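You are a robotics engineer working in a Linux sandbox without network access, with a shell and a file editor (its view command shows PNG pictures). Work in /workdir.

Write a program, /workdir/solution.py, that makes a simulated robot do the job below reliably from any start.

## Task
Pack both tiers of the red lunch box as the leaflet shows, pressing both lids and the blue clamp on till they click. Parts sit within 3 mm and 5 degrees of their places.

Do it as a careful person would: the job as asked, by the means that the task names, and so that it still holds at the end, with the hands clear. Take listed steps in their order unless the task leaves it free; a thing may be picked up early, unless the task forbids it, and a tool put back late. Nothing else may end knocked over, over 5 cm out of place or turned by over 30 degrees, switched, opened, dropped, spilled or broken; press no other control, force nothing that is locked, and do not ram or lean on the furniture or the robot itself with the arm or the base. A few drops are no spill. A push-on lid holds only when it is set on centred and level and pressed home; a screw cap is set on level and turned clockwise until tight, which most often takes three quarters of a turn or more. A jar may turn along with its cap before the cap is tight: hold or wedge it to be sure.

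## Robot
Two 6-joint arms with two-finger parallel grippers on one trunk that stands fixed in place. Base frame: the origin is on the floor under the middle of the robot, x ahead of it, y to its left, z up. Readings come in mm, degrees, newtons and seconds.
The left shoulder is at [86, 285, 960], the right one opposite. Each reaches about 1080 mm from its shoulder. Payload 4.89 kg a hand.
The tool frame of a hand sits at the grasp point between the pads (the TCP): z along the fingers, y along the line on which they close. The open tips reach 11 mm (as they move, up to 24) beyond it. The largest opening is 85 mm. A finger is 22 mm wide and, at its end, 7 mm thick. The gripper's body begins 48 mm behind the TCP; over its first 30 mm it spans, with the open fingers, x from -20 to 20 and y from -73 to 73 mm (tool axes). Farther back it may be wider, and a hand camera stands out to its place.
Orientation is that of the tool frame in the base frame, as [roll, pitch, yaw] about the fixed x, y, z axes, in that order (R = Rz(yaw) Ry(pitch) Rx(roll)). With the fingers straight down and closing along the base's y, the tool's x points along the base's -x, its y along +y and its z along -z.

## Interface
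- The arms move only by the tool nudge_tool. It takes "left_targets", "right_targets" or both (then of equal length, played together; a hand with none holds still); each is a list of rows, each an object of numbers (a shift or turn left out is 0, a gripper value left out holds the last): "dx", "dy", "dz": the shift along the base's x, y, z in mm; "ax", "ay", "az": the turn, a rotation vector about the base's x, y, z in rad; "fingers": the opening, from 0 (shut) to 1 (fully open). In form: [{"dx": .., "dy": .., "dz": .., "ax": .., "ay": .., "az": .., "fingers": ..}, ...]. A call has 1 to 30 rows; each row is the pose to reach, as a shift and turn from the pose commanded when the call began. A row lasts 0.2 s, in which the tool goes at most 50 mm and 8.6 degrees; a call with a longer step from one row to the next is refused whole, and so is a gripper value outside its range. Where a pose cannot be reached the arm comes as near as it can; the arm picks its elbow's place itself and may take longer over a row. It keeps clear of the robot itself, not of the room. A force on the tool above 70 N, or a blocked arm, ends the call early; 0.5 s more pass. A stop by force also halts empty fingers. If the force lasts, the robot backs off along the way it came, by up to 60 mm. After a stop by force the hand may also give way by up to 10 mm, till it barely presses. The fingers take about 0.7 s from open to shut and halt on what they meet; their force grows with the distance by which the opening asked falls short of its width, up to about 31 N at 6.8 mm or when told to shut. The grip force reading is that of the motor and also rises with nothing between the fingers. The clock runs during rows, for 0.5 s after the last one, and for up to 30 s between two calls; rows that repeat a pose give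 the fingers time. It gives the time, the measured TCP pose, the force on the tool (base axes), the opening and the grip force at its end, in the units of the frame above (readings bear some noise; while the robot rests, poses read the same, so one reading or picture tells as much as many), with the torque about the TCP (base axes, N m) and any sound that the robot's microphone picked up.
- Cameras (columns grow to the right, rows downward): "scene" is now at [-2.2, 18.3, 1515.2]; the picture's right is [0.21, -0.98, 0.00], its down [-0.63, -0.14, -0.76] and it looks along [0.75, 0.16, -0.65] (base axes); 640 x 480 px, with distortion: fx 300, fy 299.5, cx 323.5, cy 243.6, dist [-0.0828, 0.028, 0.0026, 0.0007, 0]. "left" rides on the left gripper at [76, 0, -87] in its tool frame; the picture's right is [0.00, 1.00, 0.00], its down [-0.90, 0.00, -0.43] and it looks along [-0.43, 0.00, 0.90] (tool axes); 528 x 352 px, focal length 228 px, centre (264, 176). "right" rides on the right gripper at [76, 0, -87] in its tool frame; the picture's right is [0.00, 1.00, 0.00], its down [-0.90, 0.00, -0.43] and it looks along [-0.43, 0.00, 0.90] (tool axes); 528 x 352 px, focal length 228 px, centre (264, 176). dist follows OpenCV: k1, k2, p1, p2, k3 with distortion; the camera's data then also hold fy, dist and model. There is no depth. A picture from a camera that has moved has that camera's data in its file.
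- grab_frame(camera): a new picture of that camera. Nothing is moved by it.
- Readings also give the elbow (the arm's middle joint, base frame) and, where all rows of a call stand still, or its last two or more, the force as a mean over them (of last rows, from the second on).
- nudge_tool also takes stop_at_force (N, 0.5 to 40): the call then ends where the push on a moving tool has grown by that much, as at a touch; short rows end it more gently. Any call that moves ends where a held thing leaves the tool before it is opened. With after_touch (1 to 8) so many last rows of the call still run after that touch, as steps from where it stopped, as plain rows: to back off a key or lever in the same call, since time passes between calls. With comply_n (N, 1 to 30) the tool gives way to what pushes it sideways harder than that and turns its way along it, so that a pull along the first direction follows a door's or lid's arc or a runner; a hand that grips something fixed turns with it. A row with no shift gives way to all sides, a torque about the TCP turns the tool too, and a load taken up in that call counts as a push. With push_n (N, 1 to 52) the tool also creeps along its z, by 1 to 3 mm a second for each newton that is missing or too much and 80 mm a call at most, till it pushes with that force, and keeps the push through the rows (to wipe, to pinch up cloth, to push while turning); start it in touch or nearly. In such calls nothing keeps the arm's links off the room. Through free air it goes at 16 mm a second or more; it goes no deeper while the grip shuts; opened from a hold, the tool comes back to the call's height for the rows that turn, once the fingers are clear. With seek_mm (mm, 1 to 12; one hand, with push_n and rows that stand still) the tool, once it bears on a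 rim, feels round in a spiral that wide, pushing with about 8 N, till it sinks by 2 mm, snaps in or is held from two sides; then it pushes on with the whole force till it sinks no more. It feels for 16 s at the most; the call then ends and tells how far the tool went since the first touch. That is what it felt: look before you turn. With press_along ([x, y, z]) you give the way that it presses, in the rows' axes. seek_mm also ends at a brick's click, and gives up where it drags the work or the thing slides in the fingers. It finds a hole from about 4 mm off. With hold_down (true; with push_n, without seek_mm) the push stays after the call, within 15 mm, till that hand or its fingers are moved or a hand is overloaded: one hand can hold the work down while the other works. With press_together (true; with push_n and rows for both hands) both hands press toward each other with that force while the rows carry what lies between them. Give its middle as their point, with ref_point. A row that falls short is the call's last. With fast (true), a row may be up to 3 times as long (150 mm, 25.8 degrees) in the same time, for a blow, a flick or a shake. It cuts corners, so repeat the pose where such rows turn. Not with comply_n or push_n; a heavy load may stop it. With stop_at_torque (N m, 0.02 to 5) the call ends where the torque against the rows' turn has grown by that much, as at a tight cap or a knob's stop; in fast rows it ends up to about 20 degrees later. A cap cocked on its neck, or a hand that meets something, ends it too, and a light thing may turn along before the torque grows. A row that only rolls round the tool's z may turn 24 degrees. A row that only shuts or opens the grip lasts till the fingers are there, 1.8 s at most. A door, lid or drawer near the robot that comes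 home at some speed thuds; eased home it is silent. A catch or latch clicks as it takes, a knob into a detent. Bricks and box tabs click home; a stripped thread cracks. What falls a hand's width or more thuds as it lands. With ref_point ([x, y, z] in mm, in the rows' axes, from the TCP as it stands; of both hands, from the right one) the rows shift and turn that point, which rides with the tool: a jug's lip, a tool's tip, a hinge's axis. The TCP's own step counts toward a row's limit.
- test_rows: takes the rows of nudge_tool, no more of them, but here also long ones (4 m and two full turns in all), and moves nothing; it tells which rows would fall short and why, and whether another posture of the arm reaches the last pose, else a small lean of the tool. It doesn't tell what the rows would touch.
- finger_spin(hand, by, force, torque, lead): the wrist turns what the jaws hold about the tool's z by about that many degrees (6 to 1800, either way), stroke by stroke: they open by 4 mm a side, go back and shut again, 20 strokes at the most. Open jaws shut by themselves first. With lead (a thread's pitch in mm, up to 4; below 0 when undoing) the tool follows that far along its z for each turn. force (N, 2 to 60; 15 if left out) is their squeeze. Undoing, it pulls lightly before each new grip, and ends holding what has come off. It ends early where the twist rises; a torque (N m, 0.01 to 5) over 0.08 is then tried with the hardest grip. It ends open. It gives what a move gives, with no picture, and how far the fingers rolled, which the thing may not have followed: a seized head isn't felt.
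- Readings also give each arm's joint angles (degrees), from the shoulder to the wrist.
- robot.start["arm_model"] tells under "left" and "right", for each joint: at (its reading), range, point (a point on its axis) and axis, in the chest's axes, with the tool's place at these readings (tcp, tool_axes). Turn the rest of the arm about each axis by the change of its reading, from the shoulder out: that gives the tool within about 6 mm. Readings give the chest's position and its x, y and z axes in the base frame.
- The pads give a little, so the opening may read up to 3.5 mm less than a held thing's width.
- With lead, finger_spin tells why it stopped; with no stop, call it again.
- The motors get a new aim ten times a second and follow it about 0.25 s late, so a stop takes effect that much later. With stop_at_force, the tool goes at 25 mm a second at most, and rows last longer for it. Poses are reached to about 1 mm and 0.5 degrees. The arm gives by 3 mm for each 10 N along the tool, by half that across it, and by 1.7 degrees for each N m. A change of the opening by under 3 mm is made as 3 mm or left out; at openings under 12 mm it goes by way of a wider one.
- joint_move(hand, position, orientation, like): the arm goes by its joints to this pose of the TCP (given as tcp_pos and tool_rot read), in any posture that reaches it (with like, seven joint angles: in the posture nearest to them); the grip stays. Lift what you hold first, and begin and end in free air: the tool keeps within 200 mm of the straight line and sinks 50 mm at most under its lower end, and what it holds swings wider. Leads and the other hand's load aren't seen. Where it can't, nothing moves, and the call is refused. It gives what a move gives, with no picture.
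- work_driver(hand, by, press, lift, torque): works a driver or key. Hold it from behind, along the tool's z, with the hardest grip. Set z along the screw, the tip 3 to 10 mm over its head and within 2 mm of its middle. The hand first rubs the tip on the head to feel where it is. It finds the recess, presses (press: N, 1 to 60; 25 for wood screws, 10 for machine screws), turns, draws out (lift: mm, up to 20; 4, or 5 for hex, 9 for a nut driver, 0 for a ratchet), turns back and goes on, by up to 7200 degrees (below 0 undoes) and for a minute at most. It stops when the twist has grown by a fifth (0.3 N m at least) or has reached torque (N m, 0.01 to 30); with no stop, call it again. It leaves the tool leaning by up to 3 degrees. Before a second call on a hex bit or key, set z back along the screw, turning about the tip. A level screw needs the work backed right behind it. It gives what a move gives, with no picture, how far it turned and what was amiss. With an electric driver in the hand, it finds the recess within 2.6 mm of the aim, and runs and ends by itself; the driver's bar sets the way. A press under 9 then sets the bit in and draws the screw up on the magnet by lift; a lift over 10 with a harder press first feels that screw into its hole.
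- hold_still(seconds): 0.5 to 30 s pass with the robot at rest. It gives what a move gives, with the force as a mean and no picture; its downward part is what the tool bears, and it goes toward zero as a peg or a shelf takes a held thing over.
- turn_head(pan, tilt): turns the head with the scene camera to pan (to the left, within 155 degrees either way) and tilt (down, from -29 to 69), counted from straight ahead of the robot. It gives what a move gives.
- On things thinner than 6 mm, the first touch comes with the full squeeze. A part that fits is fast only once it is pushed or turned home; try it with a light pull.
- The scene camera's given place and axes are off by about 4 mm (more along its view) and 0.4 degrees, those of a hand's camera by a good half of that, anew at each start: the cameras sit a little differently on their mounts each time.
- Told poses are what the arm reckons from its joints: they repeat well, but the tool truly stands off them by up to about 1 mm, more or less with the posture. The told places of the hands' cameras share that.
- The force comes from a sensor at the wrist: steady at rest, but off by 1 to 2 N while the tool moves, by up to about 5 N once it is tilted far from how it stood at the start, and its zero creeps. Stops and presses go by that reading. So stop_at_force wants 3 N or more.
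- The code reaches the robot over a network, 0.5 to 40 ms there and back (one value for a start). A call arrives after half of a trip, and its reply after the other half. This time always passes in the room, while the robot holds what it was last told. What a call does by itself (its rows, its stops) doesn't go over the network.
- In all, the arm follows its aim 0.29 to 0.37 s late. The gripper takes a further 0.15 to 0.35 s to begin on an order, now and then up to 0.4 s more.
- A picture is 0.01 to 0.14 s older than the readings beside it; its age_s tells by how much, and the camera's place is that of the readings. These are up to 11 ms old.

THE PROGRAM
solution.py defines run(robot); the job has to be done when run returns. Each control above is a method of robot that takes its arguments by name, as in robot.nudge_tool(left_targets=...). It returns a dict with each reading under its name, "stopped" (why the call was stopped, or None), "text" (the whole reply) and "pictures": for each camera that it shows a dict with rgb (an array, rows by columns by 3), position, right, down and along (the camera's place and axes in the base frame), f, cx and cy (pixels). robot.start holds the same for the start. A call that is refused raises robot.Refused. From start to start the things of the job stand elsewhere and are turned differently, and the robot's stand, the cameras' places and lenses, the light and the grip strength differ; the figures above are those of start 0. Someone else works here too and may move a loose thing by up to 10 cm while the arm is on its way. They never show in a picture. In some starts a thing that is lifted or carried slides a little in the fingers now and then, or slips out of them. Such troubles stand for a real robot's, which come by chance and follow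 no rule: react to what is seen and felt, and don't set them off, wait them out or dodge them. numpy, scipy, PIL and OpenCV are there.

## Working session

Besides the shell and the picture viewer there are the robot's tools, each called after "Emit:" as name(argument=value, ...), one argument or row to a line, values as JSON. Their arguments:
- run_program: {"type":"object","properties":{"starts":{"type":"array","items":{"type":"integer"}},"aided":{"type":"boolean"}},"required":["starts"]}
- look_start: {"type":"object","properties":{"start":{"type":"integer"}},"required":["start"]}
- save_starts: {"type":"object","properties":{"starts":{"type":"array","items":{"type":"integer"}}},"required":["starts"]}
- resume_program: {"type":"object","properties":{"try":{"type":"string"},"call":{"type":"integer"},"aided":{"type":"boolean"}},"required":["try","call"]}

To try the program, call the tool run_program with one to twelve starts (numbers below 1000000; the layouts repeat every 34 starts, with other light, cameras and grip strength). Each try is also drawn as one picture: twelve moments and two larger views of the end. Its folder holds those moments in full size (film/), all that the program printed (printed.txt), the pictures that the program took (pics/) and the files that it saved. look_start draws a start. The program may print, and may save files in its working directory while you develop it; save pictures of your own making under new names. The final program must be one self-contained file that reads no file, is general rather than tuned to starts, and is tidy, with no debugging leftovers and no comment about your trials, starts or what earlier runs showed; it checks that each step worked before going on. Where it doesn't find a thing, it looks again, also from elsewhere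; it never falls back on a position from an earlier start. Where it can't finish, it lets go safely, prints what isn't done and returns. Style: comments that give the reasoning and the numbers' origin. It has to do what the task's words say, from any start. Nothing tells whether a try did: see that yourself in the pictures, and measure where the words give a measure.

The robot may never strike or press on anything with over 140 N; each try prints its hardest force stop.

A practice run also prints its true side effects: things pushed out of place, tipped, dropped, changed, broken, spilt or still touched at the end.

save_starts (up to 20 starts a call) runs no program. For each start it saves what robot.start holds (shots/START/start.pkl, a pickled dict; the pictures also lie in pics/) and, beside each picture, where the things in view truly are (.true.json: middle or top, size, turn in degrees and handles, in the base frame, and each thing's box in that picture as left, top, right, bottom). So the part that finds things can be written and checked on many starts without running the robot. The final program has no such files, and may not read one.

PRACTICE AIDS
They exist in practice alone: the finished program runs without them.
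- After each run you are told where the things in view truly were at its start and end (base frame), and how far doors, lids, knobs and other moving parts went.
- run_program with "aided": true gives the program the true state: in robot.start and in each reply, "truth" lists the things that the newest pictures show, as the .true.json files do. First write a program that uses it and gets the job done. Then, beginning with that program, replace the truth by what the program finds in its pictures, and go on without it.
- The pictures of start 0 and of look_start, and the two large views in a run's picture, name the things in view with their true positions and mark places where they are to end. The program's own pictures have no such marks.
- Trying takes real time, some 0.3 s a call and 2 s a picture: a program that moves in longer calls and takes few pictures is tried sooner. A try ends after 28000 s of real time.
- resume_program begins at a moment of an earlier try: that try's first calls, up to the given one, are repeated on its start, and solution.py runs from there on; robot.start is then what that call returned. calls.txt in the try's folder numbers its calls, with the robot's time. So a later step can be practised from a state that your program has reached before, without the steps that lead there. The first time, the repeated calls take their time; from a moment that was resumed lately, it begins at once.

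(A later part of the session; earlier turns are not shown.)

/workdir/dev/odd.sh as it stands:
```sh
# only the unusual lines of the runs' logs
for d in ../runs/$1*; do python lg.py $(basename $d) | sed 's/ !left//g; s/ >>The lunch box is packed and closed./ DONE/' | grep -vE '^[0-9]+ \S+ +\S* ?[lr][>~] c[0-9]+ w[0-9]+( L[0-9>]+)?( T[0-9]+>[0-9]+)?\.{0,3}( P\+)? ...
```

Emit:
run_program(
  starts=[167,168,136,138,139,140,141,142,143,144],
  aided=true,
)

```text
start 167: the program ran to its end; ended at 2587 s after 1429 calls; force stops 0; side effects: none; picture: runs/041_start167/film.png
truly, at the start (base frame, mm): lunch box middle [847.0, 116.0, 753.0], turned 96.0 degrees; box divider middle [744.0, 129.0, 747.0], turned 19.0 degrees; side dish tier middle [679.0, 304.0, 753.0], turned -4.0 degrees; rice roll middle [648.0, 35.0, 745.0], turned -31.0 degrees; rice roll middle [738.0, -205.0, 757.0], turned 60.0 degrees; rice roll middle [592.0, -363.0, 745.0], turned -9.0 degrees; sesame toast finger middle [889.0, -241.0, 752.0], turned -107.0 degrees; sesame toast finger middle [697.0, -41.0, 752.0], turned 68.0 degrees; salad cup middle [814.0, -127.0, 755.0], turned -59.0 degrees; stew cup middle [954.0, -139.0, 743.0], turned -58.0 degrees; omelette slice middle [873.0, -166.0, 754.0], turned -88.0 degrees; omelette slice middle [810.0, -315.0, 754.0], turned -19.0 degrees; small sausage middle [889.0, -370.0, 742.0], turned 58.0 degrees; small sausage middle [819.0, -220.0, 751.0], turned -95.0 degrees; cherry tomato middle [915.0, -42.0, 753.0], turned -152.0 degrees; cherry tomato middle [717.0, -383.0, 741.0], turned 23.0 degrees
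truly, at the end (base frame, mm): lunch box middle [835.0, 136.0, 753.0], turned 96.0 degrees; side dish tier middle [834.0, 137.0, 808.0], turned 96.0 degrees; sealing lid middle [835.0, 136.0, 781.0], turned 96.0 degrees; lunch box lid middle [834.0, 137.0, 836.0], turned -83.0 degrees; lid clamp middle [835.0, 136.0, 803.0], turned 96.0 degrees
[1428] >> The lunch box is packed and closed.

start 168: the program ran to its end; ended at 1722 s after 931 calls; force stops 0; side effects: none; picture: runs/041_start168/film.png
truly, at the start (base frame, mm): lunch box middle [793.0, 7.0, 753.0], turned -90.0 degrees; box divider middle [650.0, 154.0, 747.0], turned 89.0 degrees; side dish tier middle [816.0, 187.0, 753.0], turned 6.0 degrees; rice roll middle [644.0, 73.0, 745.0], turned -120.0 degrees; rice roll middle [876.0, -115.0, 745.0], turned -90.0 degrees; rice roll middle [873.0, -345.0, 757.0], turned 137.0 degrees; sesame toast finger middle [952.0, -326.0, 740.0], turned -84.0 degrees; sesame toast finger middle [755.0, -366.0, 752.0], turned 98.0 degrees; salad cup middle [669.0, -89.0, 743.0], turned -51.0 degrees; stew cup middle [909.0, 3.0, 743.0], turned -41.0 degrees; omelette slice middle [583.0, -311.0, 742.0], turned 82.0 degrees; omelette slice middle [633.0, -246.0, 754.0], turned -105.0 degrees; small sausage middle [593.0, -83.0, 739.0], turned 38.0 degrees; small sausage middle [674.0, -363.0, 751.0], turned -130.0 degrees; cherry tomato middle [815.0, -335.0, 753.0], turned 24.0 degrees; cherry tomato middle [888.0, -204.0, 753.0], turned 76.0 degrees
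truly, at the end (base frame, mm): lunch box middle [792.0, 8.0, 753.0], turned -91.0 degrees; side dish tier middle [791.0, 8.0, 808.0], turned 89.0 degrees; sealing lid middle [792.0, 8.0, 781.0], turned 89.0 degrees; lunch box lid middle [791.0, 8.0, 836.0], turned 89.0 degrees; lid clamp middle [792.0, 8.0, 803.0], turned -91.0 degrees
[930] >> The lunch box is packed and closed.

start 136: the program ran to its end; ended at 2448 s after 1337 calls; force stops 0; side effects: none; picture: runs/041_start136/film.png
truly, at the start (base frame, mm): lunch box middle [755.0, 228.0, 753.0], turned -175.0 degrees; box divider middle [579.0, 204.0, 747.0], turned -176.0 degrees; side dish tier middle [723.0, 380.0, 753.0], turned -1.0 degrees; rice roll middle [730.0, -286.0, 745.0], turned -9.0 degrees; rice roll middle [951.0, 115.0, 745.0], turned 38.0 degrees; rice roll middle [885.0, -261.0, 745.0], turned 135.0 degrees; sesame toast finger middle [689.0, 107.0, 746.0], turned 60.0 degrees; sesame toast finger middle [732.0, -66.0, 752.0], turned -127.0 degrees; salad cup middle [916.0, 242.0, 743.0], turned -135.0 degrees; stew cup middle [675.0, 9.0, 755.0], turned -78.0 degrees; omelette slice middle [880.0, 139.0, 740.0], turned 11.0 degrees; omelette slice middle [587.0, -143.0, 742.0], turned 82.0 degrees; small sausage middle [854.0, -108.0, 751.0], turned 169.0 degrees; small sausage middle [987.0, -218.0, 739.0], turned 43.0 degrees; cherry tomato middle [593.0, -211.0, 741.0], turned -22.0 degrees; cherry tomato middle [710.0, -169.0, 753.0], turned -171.0 degrees
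truly, at the end (base frame, mm): lunch box middle [756.0, 228.0, 753.0], turned -176.0 degrees; side dish tier middle [756.0, 228.0, 808.0], turned 4.0 degrees; sealing lid middle [756.0, 228.0, 781.0], turned -176.0 degrees; lunch box lid middle [756.0, 228.0, 836.0], turned 5.0 degrees; lid clamp middle [756.0, 228.0, 803.0], turned 5.0 degrees
[1336] >> The lunch box is packed and closed.

start 138: the program ran to its end; ended at 1913 s after 1010 calls; force stops 0; side effects: none; picture: runs/041_start138/film.png
truly, at the start (base frame, mm): lunch box middle [774.0, 193.0, 753.0], turned -95.0 degrees; box divider middle [678.0, 362.0, 747.0], turned 21.0 degrees; side dish tier middle [803.0, 396.0, 753.0], turned 106.0 degrees; rice roll middle [921.0, 187.0, 745.0], turned -88.0 degrees; rice roll middle [799.0, 28.0, 757.0], turned 56.0 degrees; rice roll middle [702.0, -288.0, 745.0], turned -31.0 degrees; sesame toast finger middle [778.0, -300.0, 740.0], turned 108.0 degrees; sesame toast finger middle [630.0, -125.0, 752.0], turned 51.0 degrees; salad cup middle [656.0, 166.0, 743.0], turned -108.0 degrees; stew cup middle [929.0, -152.0, 751.0], turned 129.0 degrees; omelette slice middle [597.0, 97.0, 742.0], turned -9.0 degrees; omelette slice middle [964.0, 268.0, 742.0], turned 86.0 degrees; small sausage middle [905.0, 25.0, 751.0], turned -68.0 degrees; small sausage middle [596.0, -253.0, 739.0], turned 89.0 degrees; cherry tomato middle [595.0, -182.0, 741.0], turned -66.0 degrees; cherry tomato middle [871.0, -225.0, 753.0], turned 82.0 degrees
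truly, at the end (base frame, mm): lunch box middle [773.0, 191.0, 753.0], turned -95.0 degrees; side dish tier middle [772.0, 191.0, 808.0], turned -95.0 degrees; sealing lid middle [773.0, 191.0, 781.0], turned -95.0 degrees; lunch box lid middle [772.0, 191.0, 836.0], turned 85.0 degrees; lid clamp middle [773.0, 191.0, 803.0], turned 85.0 degrees
[1009] >> The lunch box is packed and closed.

start 139: the program ran to its end; ended at 304 s after 142 calls; force stops 0; side effects: none; picture: runs/041_start139/film.png
truly, at the start (base frame, mm): lunch box middle [815.0, -17.0, 753.0], turned -90.0 degrees; box divider middle [705.0, 67.0, 747.0], turned 172.0 degrees; side dish tier middle [690.0, 208.0, 753.0], turned 3.0 degrees; rice roll middle [965.0, -326.0, 745.0], turned -10.0 degrees; rice roll middle [650.0, -510.0, 745.0], turned 69.0 degrees; rice roll middle [865.0, -178.0, 757.0], turned 164.0 degrees; sesame toast finger middle [622.0, -398.0, 752.0], turned -177.0 degrees; sesame toast finger middle [587.0, -130.0, 740.0], turned -20.0 degrees; salad cup middle [596.0, -28.0, 743.0], turned -144.0 degrees; stew cup middle [846.0, -297.0, 755.0], turned 38.0 degrees; omelette slice middle [657.0, -68.0, 742.0], turned 83.0 degrees; omelette slice middle [960.0, -208.0, 742.0], turned -18.0 degrees; small sausage middle [890.0, -407.0, 751.0], turned -1.0 degrees; small sausage middle [756.0, -299.0, 751.0], turned -29.0 degrees; cherry tomato middle [730.0, -489.0, 741.0], turned -133.0 degrees; cherry tomato middle [810.0, -184.0, 753.0], turned 150.0 degrees
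truly, at the end (base frame, mm): lunch box middle [804.0, 47.0, 753.0], turned -90.0 degrees; box divider middle [705.0, 67.0, 747.0], turned 172.0 degrees; side dish tier middle [690.0, 208.0, 753.0], turned 3.0 degrees; rice roll middle [965.0, -326.0, 745.0], turned -10.0 degrees; rice roll middle [650.0, -510.0, 745.0], turned 69.0 degrees; rice roll middle [865.0, -178.0, 757.0], turned 164.0 degrees; sesame toast finger middle [622.0, -398.0, 752.0], turned -177.0 degrees; sesame toast finger middle [587.0, -130.0, 740.0], turned -20.0 degrees; salad cup middle [596.0, -28.0, 743.0], turned -144.0 degrees; stew cup middle [846.0, -297.0, 755.0], turned 38.0 degrees; omelette slice middle [657.0, -68.0, 742.0], turned 83.0 degrees; omelette slice middle [960.0, -208.0, 742.0], turned -18.0 degrees; small sausage middle [890.0, -407.0, 751.0], turned -1.0 degrees; small sausage middle [756.0, -299.0, 751.0], turned -29.0 degrees; cherry tomato middle [730.0, -489.0, 741.0], turned -133.0 degrees; cherry tomato middle [810.0, -184.0, 753.0], turned 150.0 degrees
[141] >> Stopping: the divider does not get into its place. Not done: divider, rice roll, rice roll, rice roll, toast finger, toast finger, white lid, upper tier, salad cup, stew cup, omelette slice,

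start 140: the program ran to its end; ended at 2672 s after 1387 calls; force stops 0; side effects: none; picture: runs/041_start140/film.png
truly, at the start (base frame, mm): lunch box middle [756.0, 77.0, 753.0], turned -90.0 degrees; box divider middle [643.0, 266.0, 747.0], turned -33.0 degrees; side dish tier middle [826.0, 297.0, 753.0], turned 12.0 degrees; rice roll middle [590.0, -34.0, 745.0], turned -1.0 degrees; rice roll middle [600.0, -383.0, 745.0], turned 60.0 degrees; rice roll middle [955.0, -256.0, 752.0], turned -89.0 degrees; sesame toast finger middle [742.0, -367.0, 748.0], turned -16.0 degrees; sesame toast finger middle [614.0, -138.0, 746.0], turned -147.0 degrees; salad cup middle [755.0, -176.0, 755.0], turned 102.0 degrees; stew cup middle [807.0, -365.0, 750.0], turned 174.0 degrees; omelette slice middle [590.0, 38.0, 742.0], turned 68.0 degrees; omelette slice middle [666.0, -268.0, 754.0], turned 21.0 degrees; small sausage middle [779.0, -100.0, 751.0], turned 56.0 degrees; small sausage middle [921.0, 122.0, 739.0], turned 9.0 degrees; cherry tomato middle [867.0, 42.0, 741.0], turned -164.0 degrees; cherry tomato middle [920.0, -324.0, 753.0], turned -128.0 degrees
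truly, at the end (base frame, mm): lunch box middle [755.0, 77.0, 753.0], turned -89.0 degrees; side dish tier middle [754.0, 77.0, 808.0], turned -89.0 degrees; sealing lid middle [755.0, 77.0, 781.0], turned 91.0 degrees; lunch box lid middle [754.0, 77.0, 836.0], turned -89.0 degrees; lid clamp middle [755.0, 77.0, 803.0], turned 91.0 degrees
[1386] >> The lunch box is packed and closed.

start 141: the program ran to its end; ended at 2114 s after 1108 calls; force stops 0; side effects: none; picture: runs/041_start141/film.png
truly, at the start (base frame, mm): lunch box middle [839.0, 143.0, 753.0], turned 179.0 degrees; box divider middle [620.0, 205.0, 747.0], turned -174.0 degrees; side dish tier middle [783.0, 353.0, 753.0], turned 129.0 degrees; rice roll middle [683.0, 197.0, 745.0], turned -114.0 degrees; rice roll middle [962.0, -221.0, 746.0], turned 24.0 degrees; rice roll middle [720.0, -200.0, 757.0], turned -92.0 degrees; sesame toast finger middle [633.0, 49.0, 745.0], turned -26.0 degrees; sesame toast finger middle [725.0, -322.0, 740.0], turned -67.0 degrees; salad cup middle [882.0, 29.0, 751.0], turned 170.0 degrees; stew cup middle [806.0, -333.0, 743.0], turned 1.0 degrees; omelette slice middle [818.0, -82.0, 754.0], turned 20.0 degrees; omelette slice middle [656.0, -281.0, 754.0], turned 144.0 degrees; small sausage middle [618.0, -203.0, 751.0], turned -147.0 degrees; small sausage middle [842.0, -264.0, 751.0], turned 0.0 degrees; cherry tomato middle [582.0, -288.0, 741.0], turned 37.0 degrees; cherry tomato middle [628.0, -74.0, 753.0], turned 16.0 degrees
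truly, at the end (base frame, mm): lunch box middle [842.0, 142.0, 753.0], turned 179.0 degrees; side dish tier middle [842.0, 142.0, 808.0], turned 179.0 degrees; sealing lid middle [842.0, 142.0, 781.0], turned 179.0 degrees; lunch box lid middle [842.0, 142.0, 836.0], turned 178.0 degrees; lid clamp middle [842.0, 142.0, 803.0], turned 178.0 degrees
[1107] >> The lunch box is packed and closed.

start 142: the program ran to its end; ended at 2040 s after 1075 calls; force stops 0; side effects: none; picture: runs/041_start142/film.png
truly, at the start (base frame, mm): lunch box middle [758.0, 35.0, 753.0], turned -96.0 degrees; box divider middle [759.0, 321.0, 747.0], turned 44.0 degrees; side dish tier middle [771.0, 198.0, 753.0], turned 1.0 degrees; rice roll middle [886.0, 16.0, 745.0], turned -40.0 degrees; rice roll middle [699.0, -316.0, 757.0], turned 107.0 degrees; rice roll middle [868.0, -65.0, 752.0], turned 159.0 degrees; sesame toast finger middle [633.0, -41.0, 740.0], turned -62.0 degrees; sesame toast finger middle [601.0, -407.0, 741.0], turned -148.0 degrees; salad cup middle [646.0, -123.0, 755.0], turned 15.0 degrees; stew cup middle [784.0, -386.0, 755.0], turned -36.0 degrees; omelette slice middle [596.0, -216.0, 742.0], turned 64.0 degrees; omelette slice middle [627.0, 155.0, 742.0], turned 105.0 degrees; small sausage middle [857.0, -442.0, 739.0], turned -29.0 degrees; small sausage middle [970.0, -275.0, 739.0], turned -92.0 degrees; cherry tomato middle [900.0, -383.0, 753.0], turned -93.0 degrees; broccoli floret middle [848.0, -133.0, 754.0], turned 155.0 degrees
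truly, at the end (base frame, mm): lunch box middle [759.0, 34.0, 753.0], turned -96.0 degrees; side dish tier middle [759.0, 33.0, 808.0], turned 84.0 degrees; sealing lid middle [759.0, 34.0, 781.0], turned -96.0 degrees; lunch box lid middle [759.0, 33.0, 836.0], turned -95.0 degrees; lid clamp middle [759.0, 34.0, 803.0], turned 85.0 degrees
[1074] >> The lunch box is packed and closed.

start 143: the program ran to its end; ended at 2280 s after 1185 calls; force stops 0; side effects: none; picture: runs/041_start143/film.png
truly, at the start (base frame, mm): lunch box middle [759.0, 107.0, 753.0], turned 105.0 degrees; box divider middle [943.0, 169.0, 747.0], turned 153.0 degrees; side dish tier middle [810.0, 296.0, 753.0], turned -3.0 degrees; rice roll middle [679.0, -109.0, 757.0], turned 95.0 degrees; rice roll middle [595.0, -309.0, 745.0], turned -179.0 degrees; rice roll middle [751.0, -90.0, 757.0], turned -109.0 degrees; sesame toast finger middle [782.0, -214.0, 752.0], turned -55.0 degrees; sesame toast finger middle [762.0, -387.0, 740.0], turned -49.0 degrees; salad cup middle [915.0, -200.0, 755.0], turned 3.0 degrees; stew cup middle [660.0, -343.0, 755.0], turned -16.0 degrees; omelette slice middle [854.0, -242.0, 754.0], turned 109.0 degrees; omelette slice middle [800.0, -6.0, 740.0], turned 12.0 degrees; small sausage middle [831.0, -310.0, 751.0], turned -164.0 degrees; small sausage middle [935.0, -289.0, 746.0], turned -155.0 degrees; cherry tomato middle [593.0, -47.0, 741.0], turned 35.0 degrees; cherry tomato middle [877.0, -382.0, 742.0], turned 109.0 degrees
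truly, at the end (base frame, mm): lunch box middle [760.0, 105.0, 753.0], turned 105.0 degrees; side dish tier middle [760.0, 105.0, 808.0], turned -75.0 degrees; sealing lid middle [760.0, 105.0, 781.0], turned 105.0 degrees; lunch box lid middle [760.0, 105.0, 836.0], turned -75.0 degrees; lid clamp middle [760.0, 105.0, 803.0], turned 105.0 degrees
[1184] >> The lunch box is packed and closed.

start 144: the program ran to its end; ended at 2360 s after 1305 calls; force stops 0; side effects: none; picture: runs/041_start144/film.png
truly, at the start (base frame, mm): lunch box middle [776.0, 193.0, 753.0], turned -69.0 degrees; box divider middle [927.0, 283.0, 747.0], turned -83.0 degrees; side dish tier middle [758.0, 436.0, 753.0], turned -5.0 degrees; rice roll middle [767.0, 28.0, 757.0], turned -106.0 degrees; rice roll middle [619.0, 219.0, 745.0], turned -65.0 degrees; rice roll middle [657.0, -96.0, 757.0], turned -19.0 degrees; sesame toast finger middle [673.0, -300.0, 740.0], turned 83.0 degrees; sesame toast finger middle [612.0, -190.0, 741.0], turned -18.0 degrees; salad cup middle [934.0, -120.0, 755.0], turned 114.0 degrees; stew cup middle [636.0, 100.0, 743.0], turned -173.0 degrees; omelette slice middle [806.0, -33.0, 754.0], turned 166.0 degrees; omelette slice middle [632.0, 309.0, 742.0], turned -46.0 degrees; small sausage middle [936.0, -266.0, 746.0], turned -71.0 degrees; small sausage middle [928.0, -18.0, 751.0], turned 116.0 degrees; cherry tomato middle [840.0, 27.0, 753.0], turned 87.0 degrees; cherry tomato middle [770.0, -182.0, 753.0], turned -34.0 degrees
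truly, at the end (base frame, mm): lunch box middle [777.0, 193.0, 753.0], turned -69.0 degrees; side dish tier middle [778.0, 193.0, 808.0], turned 110.0 degrees; sealing lid middle [777.0, 193.0, 781.0], turned 110.0 degrees; lunch box lid middle [778.0, 193.0, 836.0], turned -70.0 degrees; lid clamp middle [777.0, 193.0, 803.0], turned -70.0 degrees
[1304] >> The lunch box is packed and closed.
```

```bash
cd /workdir/dev; bash odd.sh 041; cat ../runs/041_start139/log.txt | cut -c1-200 | head -40
```

```text
== 041_start136
171 rice  l> L20>20 OFF rice[-1.7 -0.2 0. ]t0.6 (-2.3,0.8,t0)
318 rice  l~ L34>50 T84>0 >>the rice roll has slipped out of the hand.
355 rice  l> >>the rice roll has slipped out of the hand. >>The rice roll is not where it was; looking for it.
887 sausa r> L20>20 ! thud stopped in ro >>the right arm was stopped in row 13 (right hand): the held thing left the t >>The sausage is not where it was; looking for it.
934 sausa l> L10>10 ok (0.2,0.8,t108)
1003 sausa l> ok (0.6,0.1,t144)
1309 clamp l> P+ DONE
END 2447.8 
== 041_start138
70 divid l> P+ OFF divi[ 0.6 -1.8 0. ]t0.2 (1.1,0.4,t0)
730 brocc r> L10>10 OFF broc[ 1.1 -1.6 0. ]t0.0 (-110.6,0.3,t0) >>the broccoli cannot be gripped. OFF broc[ 1.2 -1.5 -0. ]t0.0 (-110.6,0.3,t0) >>the broccoli cannot be gr
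786 tomat l> stop 23.2 above; F [ 0.3 0.2 -1.2] T [ 17.1 -31.7 -0. ] >>the tomato met something on its way down.
982 clamp l> L20>20 P+ DONE
END 1913.0 
== 041_start139
END 304.4 
== 041_start140
433 toast r> L17>0 T17>0 ok (1.3,-0.,t0) OFF divi[-1.5 0.1 0.5]t4.7 (1.,-0.,t0) ok (1.,-0.,t0)
690 stew  r> L21>10 T31>0 >>The stew cup is not where it was; looking for it.
735 stew  l> stop 2.1 above; F [-0.5 -0.3 -1.7] T [-70.8 79.3 -20. ] ok (0.8,-0.,t0)
808 omele r> ! thud  >>the omelette slice has slipped out of the hand. >>The omelette slice is not where it was; looking for it.
1019 brocc r> L10>10 OFF broc[ 1.6 -0.4 -0. ]t0.0 (1.8,-0.1,t0)
1359 clamp l> L10>10 P+ DONE
END 2672.1 
== 041_start141
318 toast l> L10>10 OFF toas[ 1.6 0.2 -0. ]t0.1 (1.3,-0.2,t0)
870 brocc r> ok (-109.9,1.1,t0)
1079 clamp l> P+ DONE
END 2113.5 
== 041_start142
471 salad l> OFF sala[-0.6 -1.5 -0. ]t0.0 (-0.9,-1.2,t0)
646 sausa r> L10>10 OFF saus[ 0.1 -2.3 0. ]t0.2 (-0.8,-2.3,t108)
678 sausa l> C ok (-0.9,-0.3,t108)
799 brocc r> ok (-110.3,0.4,t0)
1047 clamp l> P+ DONE
END 2039.9 
== 041_start143
305 toast r> L10>10 OFF toas[ 1.5 -0.3 -0. ]t0.4 (0.8,0.,t0)
527 omele r> OFF omel[1.8 0.9 0. ]t0.6 (1.6,1.4,t0)
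708 sausa r> OFF saus[2.4 0.5 0. ]t0.2 (2.2,0.8,t0) >>the sausage cannot be gripped. OFF saus[2.3 0.5 0. ]t0.3 (2.2,0.8,t0) >>the sausage cannot be gripped. OFF saus[2.3 
766 stew  l> C ok (-1.2,0.3,t0) OFF saus[2.4 0.5 0.2]t0.3 (2.2,0.8,t0) ok (2.2,0.8,t0)
834 sausa l> ok (0.2,1.,t144) OFF saus[ 2.4 0.3 -0.2]t0.2 (2.2,0.8,t0) ok (2.2,0.8,t0)
885 brocc l> ok OFF saus[2.5 0.3 0.3]t0.3 (2.,-0.1,t0) OFF saus[ 2.6 0.4 -0. ]t0.5 (2.,-0.1,t0) >>the sausage cannot be gripped. OFF saus[2.5 0.4 0. ]t0.3 (2.,-0.1,t0) >>
1070 tomat r> L7>10 T10>0 ok (0.2,-0.6,t140)
1156 clamp l> L30>30 P+ DONE
END 2280.3 
== 041_start144
471 upper l> >>the upper tier does not sit in the hand as it should.
497 upper l> >>the upper tier does not sit in the hand as it should.
1086 red l l>........ >>the red lid does not go in.
1278 clamp l> P+ DONE
END 2360.0 
== 041_start167
68 lunch l~ >>the left arm was stopped in row 1 (left hand): the held thing left the tool
313 toast l> OFF toas[1.5 0.5 0. ]t0.1 (1.6,0.5,t0)
596 stew  r> L30>30 OFF stew[-1.7 0.8 0. ]t0.0 (-0.8,1.,t0)
626 stew  l> C OFF stew[-1.9 -1. 0. ]t0.0 (-1.,-1.,t0)
677 omele r> L10>10 ok (0.6,-1.3,t0) >>The omelette slice is not where it was; looking for it.
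870 sausa l> OFF saus[-1. 1.8 0. ]t0.8 (-0.6,1.1,t72)
904 sausa l> C ok (0.3,-0.,t72)
1238 red l l>........ >>the red lid does not go in.
1401 clamp l> L10>10 P+ DONE
END 2587.3 
== 041_start168
449 stew  l> L10>10 >>the stew cup has gone from under the hand. >>The stew cup is not where it was; looking for it.
903 clamp l> P+ DONE
END 1721.5 
[0] cwd /workdir/runs/041_start139
[47]   stop 9.7 above; F [ 0.2 -0.8 -0.7] T [-109.2  -29.5   20.4]
[55]   stop 9.2 above; F [ 0.1  0.7 -1.1] T [100.  30.  20.]
[57] stock boa0.55 lea0.39 lun0.59 red0.83 upp0.84 whi0.91 cla0.62 div0.68 sal0.60 ste0.53 ome0.68 ome0.67 toa0.61 toa0.40 ric0.64 ric0.61 ric0.60 tom0.52 tom0.48 sau0.65 sau0.64 bro0.73 bro0.60 bias 
[63]   locate lunch box r15 True at [803.7  47.1 753. ] s0.70 moved 64.6 err [-0.3  0.1  0. ] yaw 0.2 tilt 180/0 
[70]   locate divider r15 True at [704.4  67.  747.1] s0.85 moved 1.1 err [-0.6 -0.   0.1] yaw -0.7 tilt 0/0 
[70] >> Trying again: the divider cannot be gripped.
[74]   locate divider r15 True at [704.7  66.9 747.1] s0.84 moved 0.3 err [-0.3 -0.1  0.1] yaw -0.5 tilt 0/0 
[74] >> Trying again: the divider cannot be gripped.
[78]   locate divider r15 True at [704.7  67.1 747.1] s0.85 moved 0.2 err [-0.3  0.1  0.1] yaw -0.5 tilt 0/0 
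[78] >> Trying again: the divider cannot be gripped.
[83]   locate divider r15 True at [704.7  66.8 747.1] s0.86 moved 0.3 err [-0.3 -0.2  0.1] yaw -0.5 tilt 0/0 
[83] >> Trying again: the divider cannot be gripped.
[87]   locate divider r15 True at [704.8  67.1 747.1] s0.87 moved 0.3 err [-0.2  0.1  0.1] yaw -0.5 tilt 0/0 
[87] >> Trying again: the divider cannot be gripped.
[92]   locate divider r15 True at [704.5  66.9 747.1] s0.87 moved 0.3 err [-0.5 -0.1  0.1] yaw -0.5 tilt 0/0 
[92] >> Trying again: the divider cannot be gripped.
[96]   locate divider r15 True at [704.8  67.  747.1] s0.86 moved 0.3 err [-0.2  0.   0.1] yaw -0.5 tilt 0/0 
[96] >> Trying again: the divider cannot be gripped.
[101]   locate divider r15 True at [705.   67.1 747.1] s0.83 moved 0.2 err [-0.   0.1  0.1] yaw -0.5 tilt 0/0 
[101] >> Trying again: the divider cannot be gripped.
[105]   locate divider r15 True at [704.8  66.9 747.1] s0.84 moved 0.2 err [-0.2 -0.1  0.1] yaw -0.5 tilt 0/0 
[105] >> Trying again: the divider cannot be gripped.
[110]   locate divider r15 True at [704.5  67.  747.1] s0.85 moved 0.3 err [-0.5 -0.   0.1] yaw -0.6 tilt 0/0 
[110] >> Trying again: the divider cannot be gripped.
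[114]   locate divider r15 True at [704.6  67.  747.1] s0.86 moved 0.1 err [-0.4 -0.   0.1] yaw -0.5 tilt 0/0 
[114] >> Trying again: the divider cannot be gripped.
[119]   locate divider r15 True at [704.8  67.  747.1] s0.85 moved 0.2 err [-0.2  0.   0.1] yaw -0.5 tilt 0/0 
[119] >> Trying again: the divider cannot be gripped.
[123]   locate divider r15 True at [704.5  66.9 747.1] s0.86 moved 0.3 err [-0.5 -0.1  0.1] yaw -0.5 tilt 0/0 
[123] >> Trying again: the divider cannot be gripped.
[128]   locate divider r15 True at [704.7  67.2 747.1] s0.83 moved 0.3 err [-0.3  0.2  0.1] yaw -0.4 tilt 0/0 
[128] >> Trying again: the divider cannot be gripped.
[132]   locate divider r15 True at [704.5  67.  747.1] s0.86 moved 0.2 err [-0.5  0.   0.1] yaw -0.6 tilt 0/0 
[132] >> Trying again: the divider cannot be gripped.
[137]   locate divider r15 True at [704.6  67.  747.1] s0.86 moved 0.1 err [-0.4 -0.   0.1] yaw -0.5 tilt 0/0 
[137] >> Trying again: the divider cannot be gripped.
[141]   locate divider r15 True at [704.6  66.9 747.1] s0.84 moved 0.1 err [-0.4 -0.1  0.1] yaw -0.5 tilt 0/0 
[141] >> Trying again: the divider cannot be gripped.
[141] >> Stopping: the divider does not get into its place. Not done: divider, rice roll, rice roll, rice roll, toast finger, toast finger, white lid, upper tier, salad cup, stew cup, omelette slice, 
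```

```bash
cd /workdir/runs; awk -F'[][]' '$2>=1075 && $2<=1280' 041_start144/log.txt | cut -c1-190 | head -50; echo; awk -F'[][]' '$2>=1230 && $2<=1400' 041_start167/log.txt | cut -c1-190 | head -40
```

```text
[1081]   follow upper tier s0.69 moved [-0.2  0.3 -0. ] -0.11 err [0.6 0.1 0.1] yaw -0.5 tilt 0/0
[1081]   locate tomato r15 True at [761.7 128.7 804.5] s0.67 moved 0.6 err [0.7 0.7 0.5] yaw 0.0 tilt 0/0 
[1081]   check tomato ok [-0.4  0.8 -0.1] turn 0.0 TRUE [-0.2  0.  -0. ] tilt 0
[1086]   locate red lid r15 True at [977.  596.2 740.7] s0.75 moved 0.5 (no truth) 
[1086] MOVE red lid left -> place c0.8 g0.0 w26 lean 0>0 tilt 0>0
[1093]   close w26.0 True 25.9/39.6 
[1101]   in hand s0.47 shift [0.9 0.1 0.3] turn [-0.   0.   0.1] opening 25.9 (no truth)
[1101]   follow upper tier s0.77 moved [-0.3  0.1  0. ] 0.19 err [0.3 0.2 0.1] yaw -0.3 tilt 0/0
[1113]   feel at [-0.5  0.1 -0.1] above 8.8 lever [-114.1   49.4] F 3.4 -> [ 0.7 -0.2  0.2]
[1125]   feel at [ 0.4 -0.4  0.3] above 8.3 lever [-65.7  42.9] F 3.9 -> [ 1.4 -0.1 -0.3]
[1128]   in hand s0.52 shift [-0.   0.1  0.4] turn [-0.   0.7  0. ] opening 25.9 (no truth)
[1139]   feel at [ 0.8 -0.2 -0.6] above 7.4 lever [-75.4  20.7] F 2.8 -> [ 1.6 -0.6  0.3]
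[1151]   feel at [ 1.4 -0.3  0.3] above 7.5 lever [-92.9 -65.1] F 3.2 -> [ 2.5  0.6 -0.4]
[1163]   feel at [ 2.4  0.2 -0.2] above 7.1 lever [-68.5 -15.4] F 4.8 -> [-0.  -0.1  1.5]
[1166]   in hand s0.52 shift [-0.   0.   0.4] turn [-0.   0.6  0.1] opening 25.9 (no truth)
[1177]   feel at [-0.7  0.4  1.4] above 7.6 lever [-52.7 -39. ] F 3.3 -> [ 0.1  0.2 -2.1]
[1189]   feel at [ 0.1  0.1 -2.3] above 7.7 lever [-39.1  55.9] F 2.5 -> [ 0.4 -0.2  1.4]
[1201]   feel at [-0.3 -0.2  1.2] above 6.3 lever [-79.7  -2.9] F 3.3 -> [4.2 1.  0. ]
[1203] >> Trying again: the red lid does not go in.
[1207]   let go at bottom 6.0 F [-0.7 -0.1 -1.1] opening 25.9>42.0
[1214]   locate red lid r15 True at [708.5 412.3 740.7] s0.78 moved 6.4 (no truth) 
[1214] MOVE red lid left -> place c0.0 g0.0 w26 lean 0>0 tilt 0>0
[1221]   close w26.0 True 25.9/39.7 
[1229]   in hand s0.57 shift [ 0.8 -0.3  0. ] turn [0.  0.  0.3] opening 25.9 (no truth)
[1229]   follow upper tier s0.71 moved [-0.8  1.1  0. ] 0.32 err [0.5 0.3 0.2] yaw -0.0 tilt 0/0
[1241]   feel at [ 0.1  0.5 -0. ] above 2.5 lever [ -1.9 -88.6] F 0.3 -> [ 0.1 -0.3  0.2]
[1252]    ! snap 
[1253]   press from -0.0: True -0.1/6N/0.1 -0.3/10N/0.1 -0.8/14N/0.1 -1.4/15N/0.1 -1.3/3N/0.1
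[1253]   let go at bottom 94.2 F [-1.2 -0.3  2.8] opening 25.9>42.0
[1260]   locate clamp r15 True at [1035.4  375.5  787.5] s0.59 moved 0.2 (no truth) 
[1260] MOVE clamp left -> [932.  376.  787.5] c9.4 g6.5 w50 lean 20>20 tilt 0>0
[1266]   close w50.0 True 46.8/38.2 
[1269]   in hand s0.44 shift [-4.7 -0.   6.5] turn [-0.  -0.7  0.6] opening 46.8 (no truth)
[1271]   let go at bottom -5.2 F [-0.1  0.3  1. ] opening 46.8>66.0
[1278]   locate clamp r15 True at [933.4 382.8 787.5] s0.61 moved 8.8 (no truth) 
[1278] MOVE clamp left -> place c2.1 g1.1 w8 lean 0>0 tilt 0>0

[1232]   follow upper tier s0.60 moved [ 0.1  0.  -0. ] 0.22 err [ 0.8 -1.3  0.1] yaw 0.1 tilt 0/0
[1232]   locate tomato r15 True at [867.6 193.  804.5] s0.62 moved 0.7 err [-0.4 -0.   0.5] yaw 0.0 tilt 0/0 
[1232]   check tomato ok [ 0.5 -1.  -0.1] turn 0.0 TRUE [-0.9 -1.9 -0. ] tilt 0
[1238]   locate red lid r15 True at [902.1 470.  740.7] s0.77 moved 0.3 (no truth) 
[1238] MOVE red lid left -> place c0.0 g0.0 w26 lean 0>0 tilt 0>0
[1245]   close w26.0 True 26.0/32.0 
[1252]   in hand s0.55 shift [ 0.9 -0.1  0.3] turn [-0.  -0.2  0.1] opening 26.0 (no truth)
[1252]   follow upper tier s0.72 moved [-0.3  1.3  0. ] -0.20 err [ 0.5 -0.   0.1] yaw -0.1 tilt 0/0
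[1264]   feel at [ 0.2  0.2 -0. ] above 5.1 lever [47.1 22.3] F 4.4 -> [-0.8 -0.5  0.1]
[1276]   feel at [-0.4 -0.8  0.1] above 4.2 lever [102.6 -11.8] F 2.4 -> [-1.7 -0.9  0.2]
[1279]   in hand s0.55 shift [-0.1 -0.1  0.6] turn [0.  0.8 0. ] opening 26.0 (no truth)
[1290]   feel at [-1.7 -0.6  0.1] above 4.7 lever [59.5 18.4] F 3.9 -> [1.4 1.3 0. ]
[1302]   feel at [ 0.9  0.9 -0. ] above 6.1 lever [ 29.6 -16.7] F 1.7 -> [-0.4  0.2  1.8]
[1314]   feel at [0.1 0.1 1.8] above 4.0 lever [ 69.1 -10.4] F 3.3 -> [ 0.1  0.3 -1.5]
[1317]   in hand s0.61 shift [-0.   0.1  0.6] turn [-0.   0.6 -0.2] opening 26.0 (no truth)
[1328]   feel at [ 0.5 -0.2 -1.5] above 8.5 lever [ 61.6 -17.6] F 4.2 -> [-2.5 -0.4  0.8]
[1340]   feel at [-2.9 -0.1  1. ] above 3.2 lever [-19.7  11.4] F 4.2 -> [-0.8 -0.5 -2.1]
[1352]   feel at [-0.6 -0.8 -2.2] above 6.6 lever [ 48.6 -42.3] F 3.6 -> [-2.3 -0.5 -0.4]
[1354] >> Trying again: the red lid does not go in.
[1357]   let go at bottom 6.9 F [ 1.  -0.2 -0.3] opening 26.0>42.0
[1365]   locate red lid r15 True at [763.8 355.8 740.7] s0.83 moved 7.8 (no truth) 
[1365] MOVE red lid left -> place c0.0 g0.0 w26 lean 0>0 tilt 0>0
[1373]   close w26.0 True 26.0/32.1 
[1380]   in hand s0.60 shift [ 0.8 -0.3  0.3] turn [ 0.  -0.8  0.3] opening 26.0 (no truth)
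[1380]   follow upper tier s0.67 moved [-0.4  1.6  0. ] 0.61 err [0.1 0.6 0.1] yaw 0.5 tilt 0/0
[1393]    ! snap 
[1394]   press from 0.8: True -0.0/3N/0.3 -0.8/6N/0.4 -1.0/8N/0.4 -1.1/11N/0.4 -1.1/15N/0.4 -2.1/17N/0.3 -1.8/1N/0.1
[1394]   let go at bottom 93.7 F [ 0.6 -1.7  1.3] opening 26.0>42.0
```

```bash
cd /workdir; cat src/f_plan.py
```

```text
# ------------------------------------------------------------------ planning

Grip = collections.namedtuple('Grip', 'tool width ask cost')
Move = collections.namedtuple('Move', 'cost arm grip start goal')
MAKESHIFT = 6           # a rigid part can swivel in a grip of this cost, which is only good for a detour


def pinch(spot, axis, width, ask, depths, lean, cost=0.0, offsets=(0,)):
    """Grips that close along an axis on a spot of a part and come from up to `lean` off
    its top.  The tips go a depth past the spot, and the pads sit an offset beside it."""
    grips = []
    for sign, a, depth, offset in itertools.product((1, -1), range(-lean, min(lean + 1, 180), 10), depths, offsets):
        fingers = turn(axis * a) @ -(Y if axis is Z else Z)
        thumb = np.cross(sign * axis, fingers)
        place = spot + fingers * (depth - tip_reach(ask or width)) + thumb * offset
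        grips.append(Grip(pose(place, np.c_[thumb, sign * axis, fingers]), width, ask,
                          cost + (depths[0] - depth) / 5 + abs(offset) / 6))
    return grips


def food_pinches(shape, asks, depths):
    """Long food is held by its ends, where the box leaves room for the fingers, or else by
    its sides.  `asks` are the openings for its three axes; the fingers start at least 4 mm
    farther out, since they do not make small steps as asked."""
    return [grip for axis, half, ask, cost in zip((X, Y, Z), shape.half, asks, (0, 4, 4))
            for grip in pinch(0 * Z, axis, max(2 * half, ask + 4.2 - SNUG), ask, depths, 180, cost,
                              (0, -2.5, 2.5, -5, 5) if axis is X else (0, -9, 9))]


def wall_pinches():
    return [grip for side in (-1, 1)
            for spot, axis, cost in (((0, 50.5, 13), Y, 0), ((40, 50.5, 13), Y, 2), ((-40, 50.5, 13), Y, 2),
                                     ((84.5, 0, 13), X, 4))
            for grip in pinch(side * np.array(spot) * (1, 1, side), axis, 3, 0, (10,), 30, cost)]


def divider_pinches():
    """Lying flat, it offers only the 5 mm by which its flanges stand up from the plate.
    The corners of the pads can take one of them."""
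    return pinch(9 * Z, Y, 2.9, 0, (10,), 40, 0, (0, -20, 20)) + [
        grip for spot in block((-47.25, 47.25), (-3.5, 3.5), [0]) for grip in pinch(spot, X, 2.1, 0, (0,), 90, 12, (-11, 11))]


@functools.cache
def grips_for(shape):
    """Rigid parts get the full squeeze.  Soft food would be crushed by that, so the fingers
    only close by as much as makes it push back with about 1 N, several times its weight.  Where
    it is stiff or thin they start at its very width: a millimetre under that brings on 20 N."""
    grips = {
        BOX: wall_pinches,
        TIER: wall_pinches,
        DIVIDER: divider_pinches,
        INNER_LID: lambda: pinch(-0.5 * Z, Y, 6, 0, (5, 2, -1), 30) + pinch(-0.5 * Z, X, 60, 0, (5, 2, -1), 30, 8),
        LID: lambda: [grip for x in (-42.5, 42.5) for axis, width, cost in ((Y, 26, 0), (X, 52, 6))
                      for grip in pinch((x, 0, 5.5), axis, width, 0, (4.5, 2, -1), 30, cost)],
        CLAMP: lambda: (pinch(47.5 * Z, Y, 8, 0, (7.5, 5, 2), 60)
                        + pinch(47.5 * Z, X, 50, 0, (7, 4.5, 2), 90, 6, (0, -3, 3))),
        ROLL: lambda: food_pinches(ROLL, (49.2, 31.2, 29.6), (10, 6, 3)),
        TOAST: lambda: food_pinches(TOAST, (52.1, 23.2, 20.3), (6.5, 3.5, 1, -2)),
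        OMELETTE: lambda: food_pinches(OMELETTE, (37.9, 19.9, 23.9), (8, 5, 2, -1)),
        SAUSAGE: lambda: (food_pinches(SAUSAGE, (40, 13.6, 13.6), (6, 3.5))
                          + pinch(0 * Z, Y, 17.6, 13.6, (1,), 30, 6, (0, -9, 9))),
        SALAD: lambda: pinch(11 * Z, Y, 45, 42, (14, 8), 70),
        STEW: lambda: pinch(11 * Z, Y, 45, 42, (14, 8), 70),
        TOMATO: lambda: pinch(0 * Z, Y, 24.6, 23.4, (7.5, 4), 40, 0, (0, -2, 2, -4, 4)),
        BROCCOLI: lambda: pinch(0 * Z, X, 23.8, 19, (8, 4), 180, 0, (0, -2, 2, -4, 4)),
    }[shape]()
    own = shape.skin[:, :3].astype(np.float32)
    return [grip for grip in grips
            if all(hand_gap(grip.tool, grip.width + play, own, 2) > 1.4 for play in (5, 16))]


def starts_for(thing):
    """The poses, each with a cost, in which the thing may be taken."""
    if thing.shape.form == 'round':
        return [(place, 0) for place in twins(thing.shape, thing.pose)]
    if thing.shape is DIVIDER and thing.tilt < 5:
        # Far out the hand has to lean; this light part tips to suit the pads as they close.
        top = pose(Z * (thing.shape.half[2] - 9))
        return [(thing.pose @ top @ pose(axes=turn(X * a)) @ inverse(top), abs(a)) for a in (0, -10, 10, -20, 20)]
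    return [(thing.pose, 0)]


class End:
    """One end of a move by one arm: what it costs to hold a part in any of these poses."""

    def __init__(self, arm, space, shape, options, grips, taking):
        self.arm, self.space, self.grips, self.taking = arm, space, grips, taking
        self.places, costs = map(np.array, zip(*options))
        self.tools = self.places[:, None] @ np.array([grip.tool for grip in grips])
        bottoms = (self.places[:, 2, :3] @ shape.corners.T).min(1) + self.places[:, 2, 3]
        raised = self.tools.copy()
        raised[..., 2, 3] += space.lift(bottoms)[:, None]
        # The tips swing down as they close; they stay 1.8 mm over what the part rests on.
        tips = np.array([hand_corners(round(grip.ask or grip.width))[:16] for grip in grips])
        lowest = np.einsum('pgk,gck->pgc', self.tools[..., 2, :3], tips).min(-1) + self.tools[..., 2, 3]
        self.least = np.where(lowest > bottoms[:, None] + 1.8,
                              costs[:, None] + np.maximum(arm.strain(self.tools), arm.strain(raised)), np.inf)

    def best(self, index, limit):
        """The lowest cost with one of the grips, if it is under the limit, and the pose for it."""
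        result, grip = (np.inf, None), self.grips[index]
        # The fingers need room to come down; in opening or closing they may just brush something.
        coming, after = (grip.width + SNUG, grip.ask or grip.width)[::1 if self.taking else -1]
        for k in np.argsort(self.least[:, index]):
            if self.least[k, index] >= min(limit, result[0]):
                break
            gap = self.space.shaft(self.arm, self.tools[k, index], coming)
            room = self.space.gap(self.arm, self.tools[k, index], after, 4) if gap > 0 else -9
            cost = self.least[k, index] + 9 * np.exp(-gap / 2.5) + 2 * np.exp(-room) - 0.11 if room > -1 else np.inf
            if cost < result[0]:
                result = (cost, self.places[k])
        return result


def best_move(arms, thing, goals, here, there, seating=False):
    """The best way to take a thing to one of the goals, or None.  `here` and `there`
    are the spaces at the two ends."""
    grips = [grip for grip in grips_for(thing.shape) if not seating or grip.cost < MAKESHIFT]
    best = Move(60, None, None, None, None)
    # After mishaps the costs are shuffled a little, so as not to try the same thing for ever.
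    shuffle = functools.partial(np.random.default_rng(thing.mishaps).uniform, 0, 2 * max(thing.mishaps - 1, 0))
    for arm in arms:
        take = End(arm, here, thing.shape, [(place, cost + shuffle()) for place, cost in starts_for(thing)], grips, True)
        put = End(arm, there, thing.shape, [(place, cost + shuffle()) for place, cost in goals], grips, False)
        own, put_least = np.array([grip.cost + shuffle() for grip in grips]), put.least.min(0)
        bounds = own + take.least.min(0) + put_least
        for index in np.argsort(bounds):
            if bounds[index] >= best.cost - 0.1:
                break
            taking, start = take.best(index, best.cost - own[index] - put_least[index])
            putting, goal = put.best(index, best.cost - own[index] - taking)
            if own[index] + taking + putting < best.cost:
                best = Move(own[index] + taking + putting, arm, grips[index], start, goal)
    return best if best.arm else None


def hand_down(points):
    """Tool poses with the fingers straight down at these points."""
    tools = np.tile(pose(axes=turn(Y * 180)), points.shape[:-1] + (1, 1))
    tools[..., :3, 3] = points
    return tools


def spare_reach(arm, points):
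    """By how much the arm could stretch farther, with its fingers straight down there."""
    return FULL_STRETCH - posture(arm.sign, hand_down(points))[0]


def free_spots(table, thing, arms, takers, keep_clear=()):
    """For each arm a few roomy spots near the thing that one of the takers reaches too."""
    room = table.room(table.without(thing, table.board) + list(keep_clear))
    points = MAP + Z * (TABLE + 60)
    merit = np.minimum(room, thing.shape.radius + 45) - np.linalg.norm(MAP[..., :2] - thing.middle[:2], axis=2) / 40
    merit += np.minimum(np.max([spare_reach(arm, points) for arm in takers], axis=0) - 40, 0)
    merit[room < length(thing.shape.half[:2]) + 5] = -np.inf
    spots = []
    for arm in arms:
        left = merit + np.minimum(spare_reach(arm, points) - 40, 0)
        for _ in range(2):
            spot = MAP[np.unravel_index(np.argmax(left), left.shape)]
            if left.max() > -30 and all(length(spot - other) > 20 for other in spots):
                spots.append(spot)
            left[np.linalg.norm(MAP - spot, axis=2) < 60] = -np.inf
    return spots


def resting_goals(table, thing, spots):
    """Poses in which the thing may be set down on the spots: upright if possible, else on
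    a side.  Then its top had better face the robot, as the hand will have to come from
    there, and another way than now, where it could not be righted."""
    goals, shape = [], thing.shape
    rolls = {0: 0}
    if shape.form == 'long' or (shape in (DIVIDER, CLAMP) and thing.tilt > 45):
        rolls = {0: 0, 90: 15, -90: 15, 180: 30}
    elif shape is BROCCOLI:
        rolls = {0: 0, TOPPLED: 15, 90: 17, 180: 30}
    for spot, yaw, roll in itertools.product(spots, range(0, 360, 30), rolls):
        axes = turn(Z * yaw) @ turn(X * roll)
        height = table.ground(spot) - (shape.corners @ axes[2]).min()
        again = roll and angle(axes[:, 2], thing.pose[:3, 2]) < 40
        goals.append((pose(spot + Z * height, axes), rolls[roll] + 12 * max(axes[0, 2] + 0.5 * bool(roll), 0) + 8 * again))
    return goals


def shoves(table, arms, thing):
    """Ways to push a small part 50 mm along with shut fingers, those toward most room first.
    Each is an arm, the tool's pose behind the part, and the direction."""
    room, space = table.room(table.without(thing, table.board)), table.space(thing, thing.pose)
    spine = moved(thing.pose, np.outer((-0.7, 0, 0.7), X * thing.shape.half[0]))
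    cloud, level = thing.cloud().astype(np.float32), table.ground(thing.middle)
    for way in sorted((turn(Z * a) @ X for a in range(0, 360, 30)), key=lambda way: -on_map(room, thing.middle + 50 * way)):
        track = on_map(room, spine + np.arange(0, 61, 10)[:, None, None] * way)
        if (track < np.minimum(track[0] - 2, 10)).any():
            continue
        behind = thing.middle + way * (((cloud - thing.middle) @ way).min() - 16)
        for lean, arm, yaw in itertools.product((0, 5, 10, 20, 30), arms, range(0, 360, 30)):
            outward = unit((behind - SHOULDER * (1, arm.sign, 1)) * (1, 1, 0))
            axes = turn(np.cross(outward, Z) * lean) @ turn(Z * (heading(way) + yaw)) @ turn(Y * 180)
            tool = pose(behind - axes[:, 2] * tip_reach(0), axes)
            tool[2, 3] += level + 3 - moved(tool, hand_corners(0))[:, 2].min()
            path = np.array([shifted(tool, way * step) for step in range(0, 61, 15)])
            if (np.isfinite(arm.strain(path)).all() and hand_gap(tool, 0, cloud) > 2
                    and all(space.shaft(arm, pushing, 0) > 2 for pushing in path)):
                yield arm, tool, way
                break


def nearer_box(table, arms, places):
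    """The nearest free pose of the box in which the arms reach all its places, and the
    food that lies there.  A big part has to be reached by an arm that can fetch it."""
    box = table.of(BOX)[0]
    food = [thing for thing in table.things if thing.shape.form != 'flat' and not thing.packed]
    room = table.room(table.without(box, *food))
    options = np.array([pose(box.middle + shift, turn(Z * yaw) @ box.pose[:3, :3])
                        for shift in block(np.arange(-200, 41, 10), np.arange(-160, 161, 10), [0])
                        for yaw in range(-90, 91, 15)])
    spare = np.full(len(options), np.inf)
    for place in places:
        points = options[:, :3] @ place.local[:, 3] + Z * (place.level - TABLE + 2 * place.shape.half[2] + 45)
        points[:, 2] += 60 * (place.shape is CLAMP)
        fetchers = [arm for arm in arms if place.shape.form != 'flat' or place.shape is DIVIDER
                    or any(spare_reach(arm, thing.middle) > -60 for thing in table.of(place.shape))]
        spare = np.minimum(spare, np.max([spare_reach(arm, points) for arm in fetchers or arms], axis=0))
    rim = np.einsum('pij,nj->pni', options[:, :3, :3], block(np.linspace(-86, 86, 9), np.linspace(-54, 54, 7), [0]))
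    gaps = on_map(room, rim + options[:, None, :3, 3]).min(1)
    local = np.einsum('pji,pnj->pni', options[:, :3, :3], np.array([thing.middle for thing in food]) - options[:, None, :3, 3])
    in_way = (np.abs(local[..., :2]) < BOX.half[:2] + np.array([thing.shape.radius + 4 for thing in food])[:, None]).all(-1)
    travel = np.linalg.norm(options[:, :3, 3] - box.middle, axis=1) + 30 * np.linalg.norm(options[:, :3, 0] - box.pose[:3, 0], axis=1)
    cost = travel + 60 * in_way.sum(1) + 4 * np.maximum(18 - gaps, 0) + np.where(spare > 15, 0, 300 - 10 * spare) + 1e4 * (gaps < 8)
    cost[np.argmin(travel)] = 0 if spare[np.argmin(travel)] > 5 else 1e3
    best = np.argmin(cost)
    return options[best], [thing for thing, near in zip(food, in_way[best] & (travel[best] > 1)) if near]


class Fitting:
    """Feels a rigid part into its place.  It weighs many guesses at how far the part is off
    (along, across, turned) by how well they explain where it has borne so far."""

    # Spots where a part can bear, mirrored to all four corners: x, y, the direction in which
    # it is then too far off, its play that way, and how much too high it then stays.
    PLUG = ((82, 40, 1, 0, 1, 6), (74, 48, 0, 1, 1, 6))
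    SPOTS = {DIVIDER: ((48, 7, 1, 0, 0.6, 42), (47, 7, 0, 1, 0.45, 32)),      # the box's rim, its ribs
             CLAMP: ((53, 14, -1, 0, 1, 92), (54, 14, 0, 1, 1, 31))}          # the lid, the box's lugs

    def __init__(self, shape):
        signs = block((-1, 1), (-1, 1), [1])[:, [0, 1, 0, 1, 2, 2]]
        spots = (np.array(self.SPOTS.get(shape, self.PLUG))[:, None] * signs).reshape(-1, 6)
        x, y, nx, ny, self.play, self.heights = spots.T
        self.spots, self.slopes = spots[:, :2], np.array([nx, ny, np.radians(x * ny - y * nx)])
        self.random = np.random.default_rng(0)
        self.guesses = self.random.standard_t(4, (6000, 3)) * (0.7, 0.7, 0.35)
        self.doubt = self.random.uniform(0.5, 1.2, (6000, 1))       # about the play

    def bearing(self, offset):
        return (self.guesses + offset) @ self.slopes > self.play * self.doubt

    def next_offset(self, offset, above, lever):
        """The best offset to try after the part, at this one, bore so high at this spot."""
        bearing = self.bearing(offset)
        height = (bearing * self.heights).max(1)
        spots = np.where((bearing & (self.heights == height[:, None]))[..., None], self.spots, np.nan)
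        apart = np.fmax(np.fmax(np.fmin.reduce(spots, 1) - lever, lever - np.fmax.reduce(spots, 1)), 0)
        likely = 0.05 + np.exp(-((apart / (0.2 * np.abs(self.spots).max(0) + 2)) ** 2).sum(1) / 2)
        weights = np.where(height > 0, likely * (0.1 + np.exp(-((height - above) / 6) ** 2)), 0.01)
        self.guesses = self.random.choice(self.guesses, len(weights), p=weights / weights.sum())
        self.guesses += self.random.normal(size=self.guesses.shape) * (0.12, 0.12, 0.06)    # the box may shift a little
        return max(-self.guesses[:200], key=lambda trial: np.mean(~self.bearing(trial).any(1)))
```

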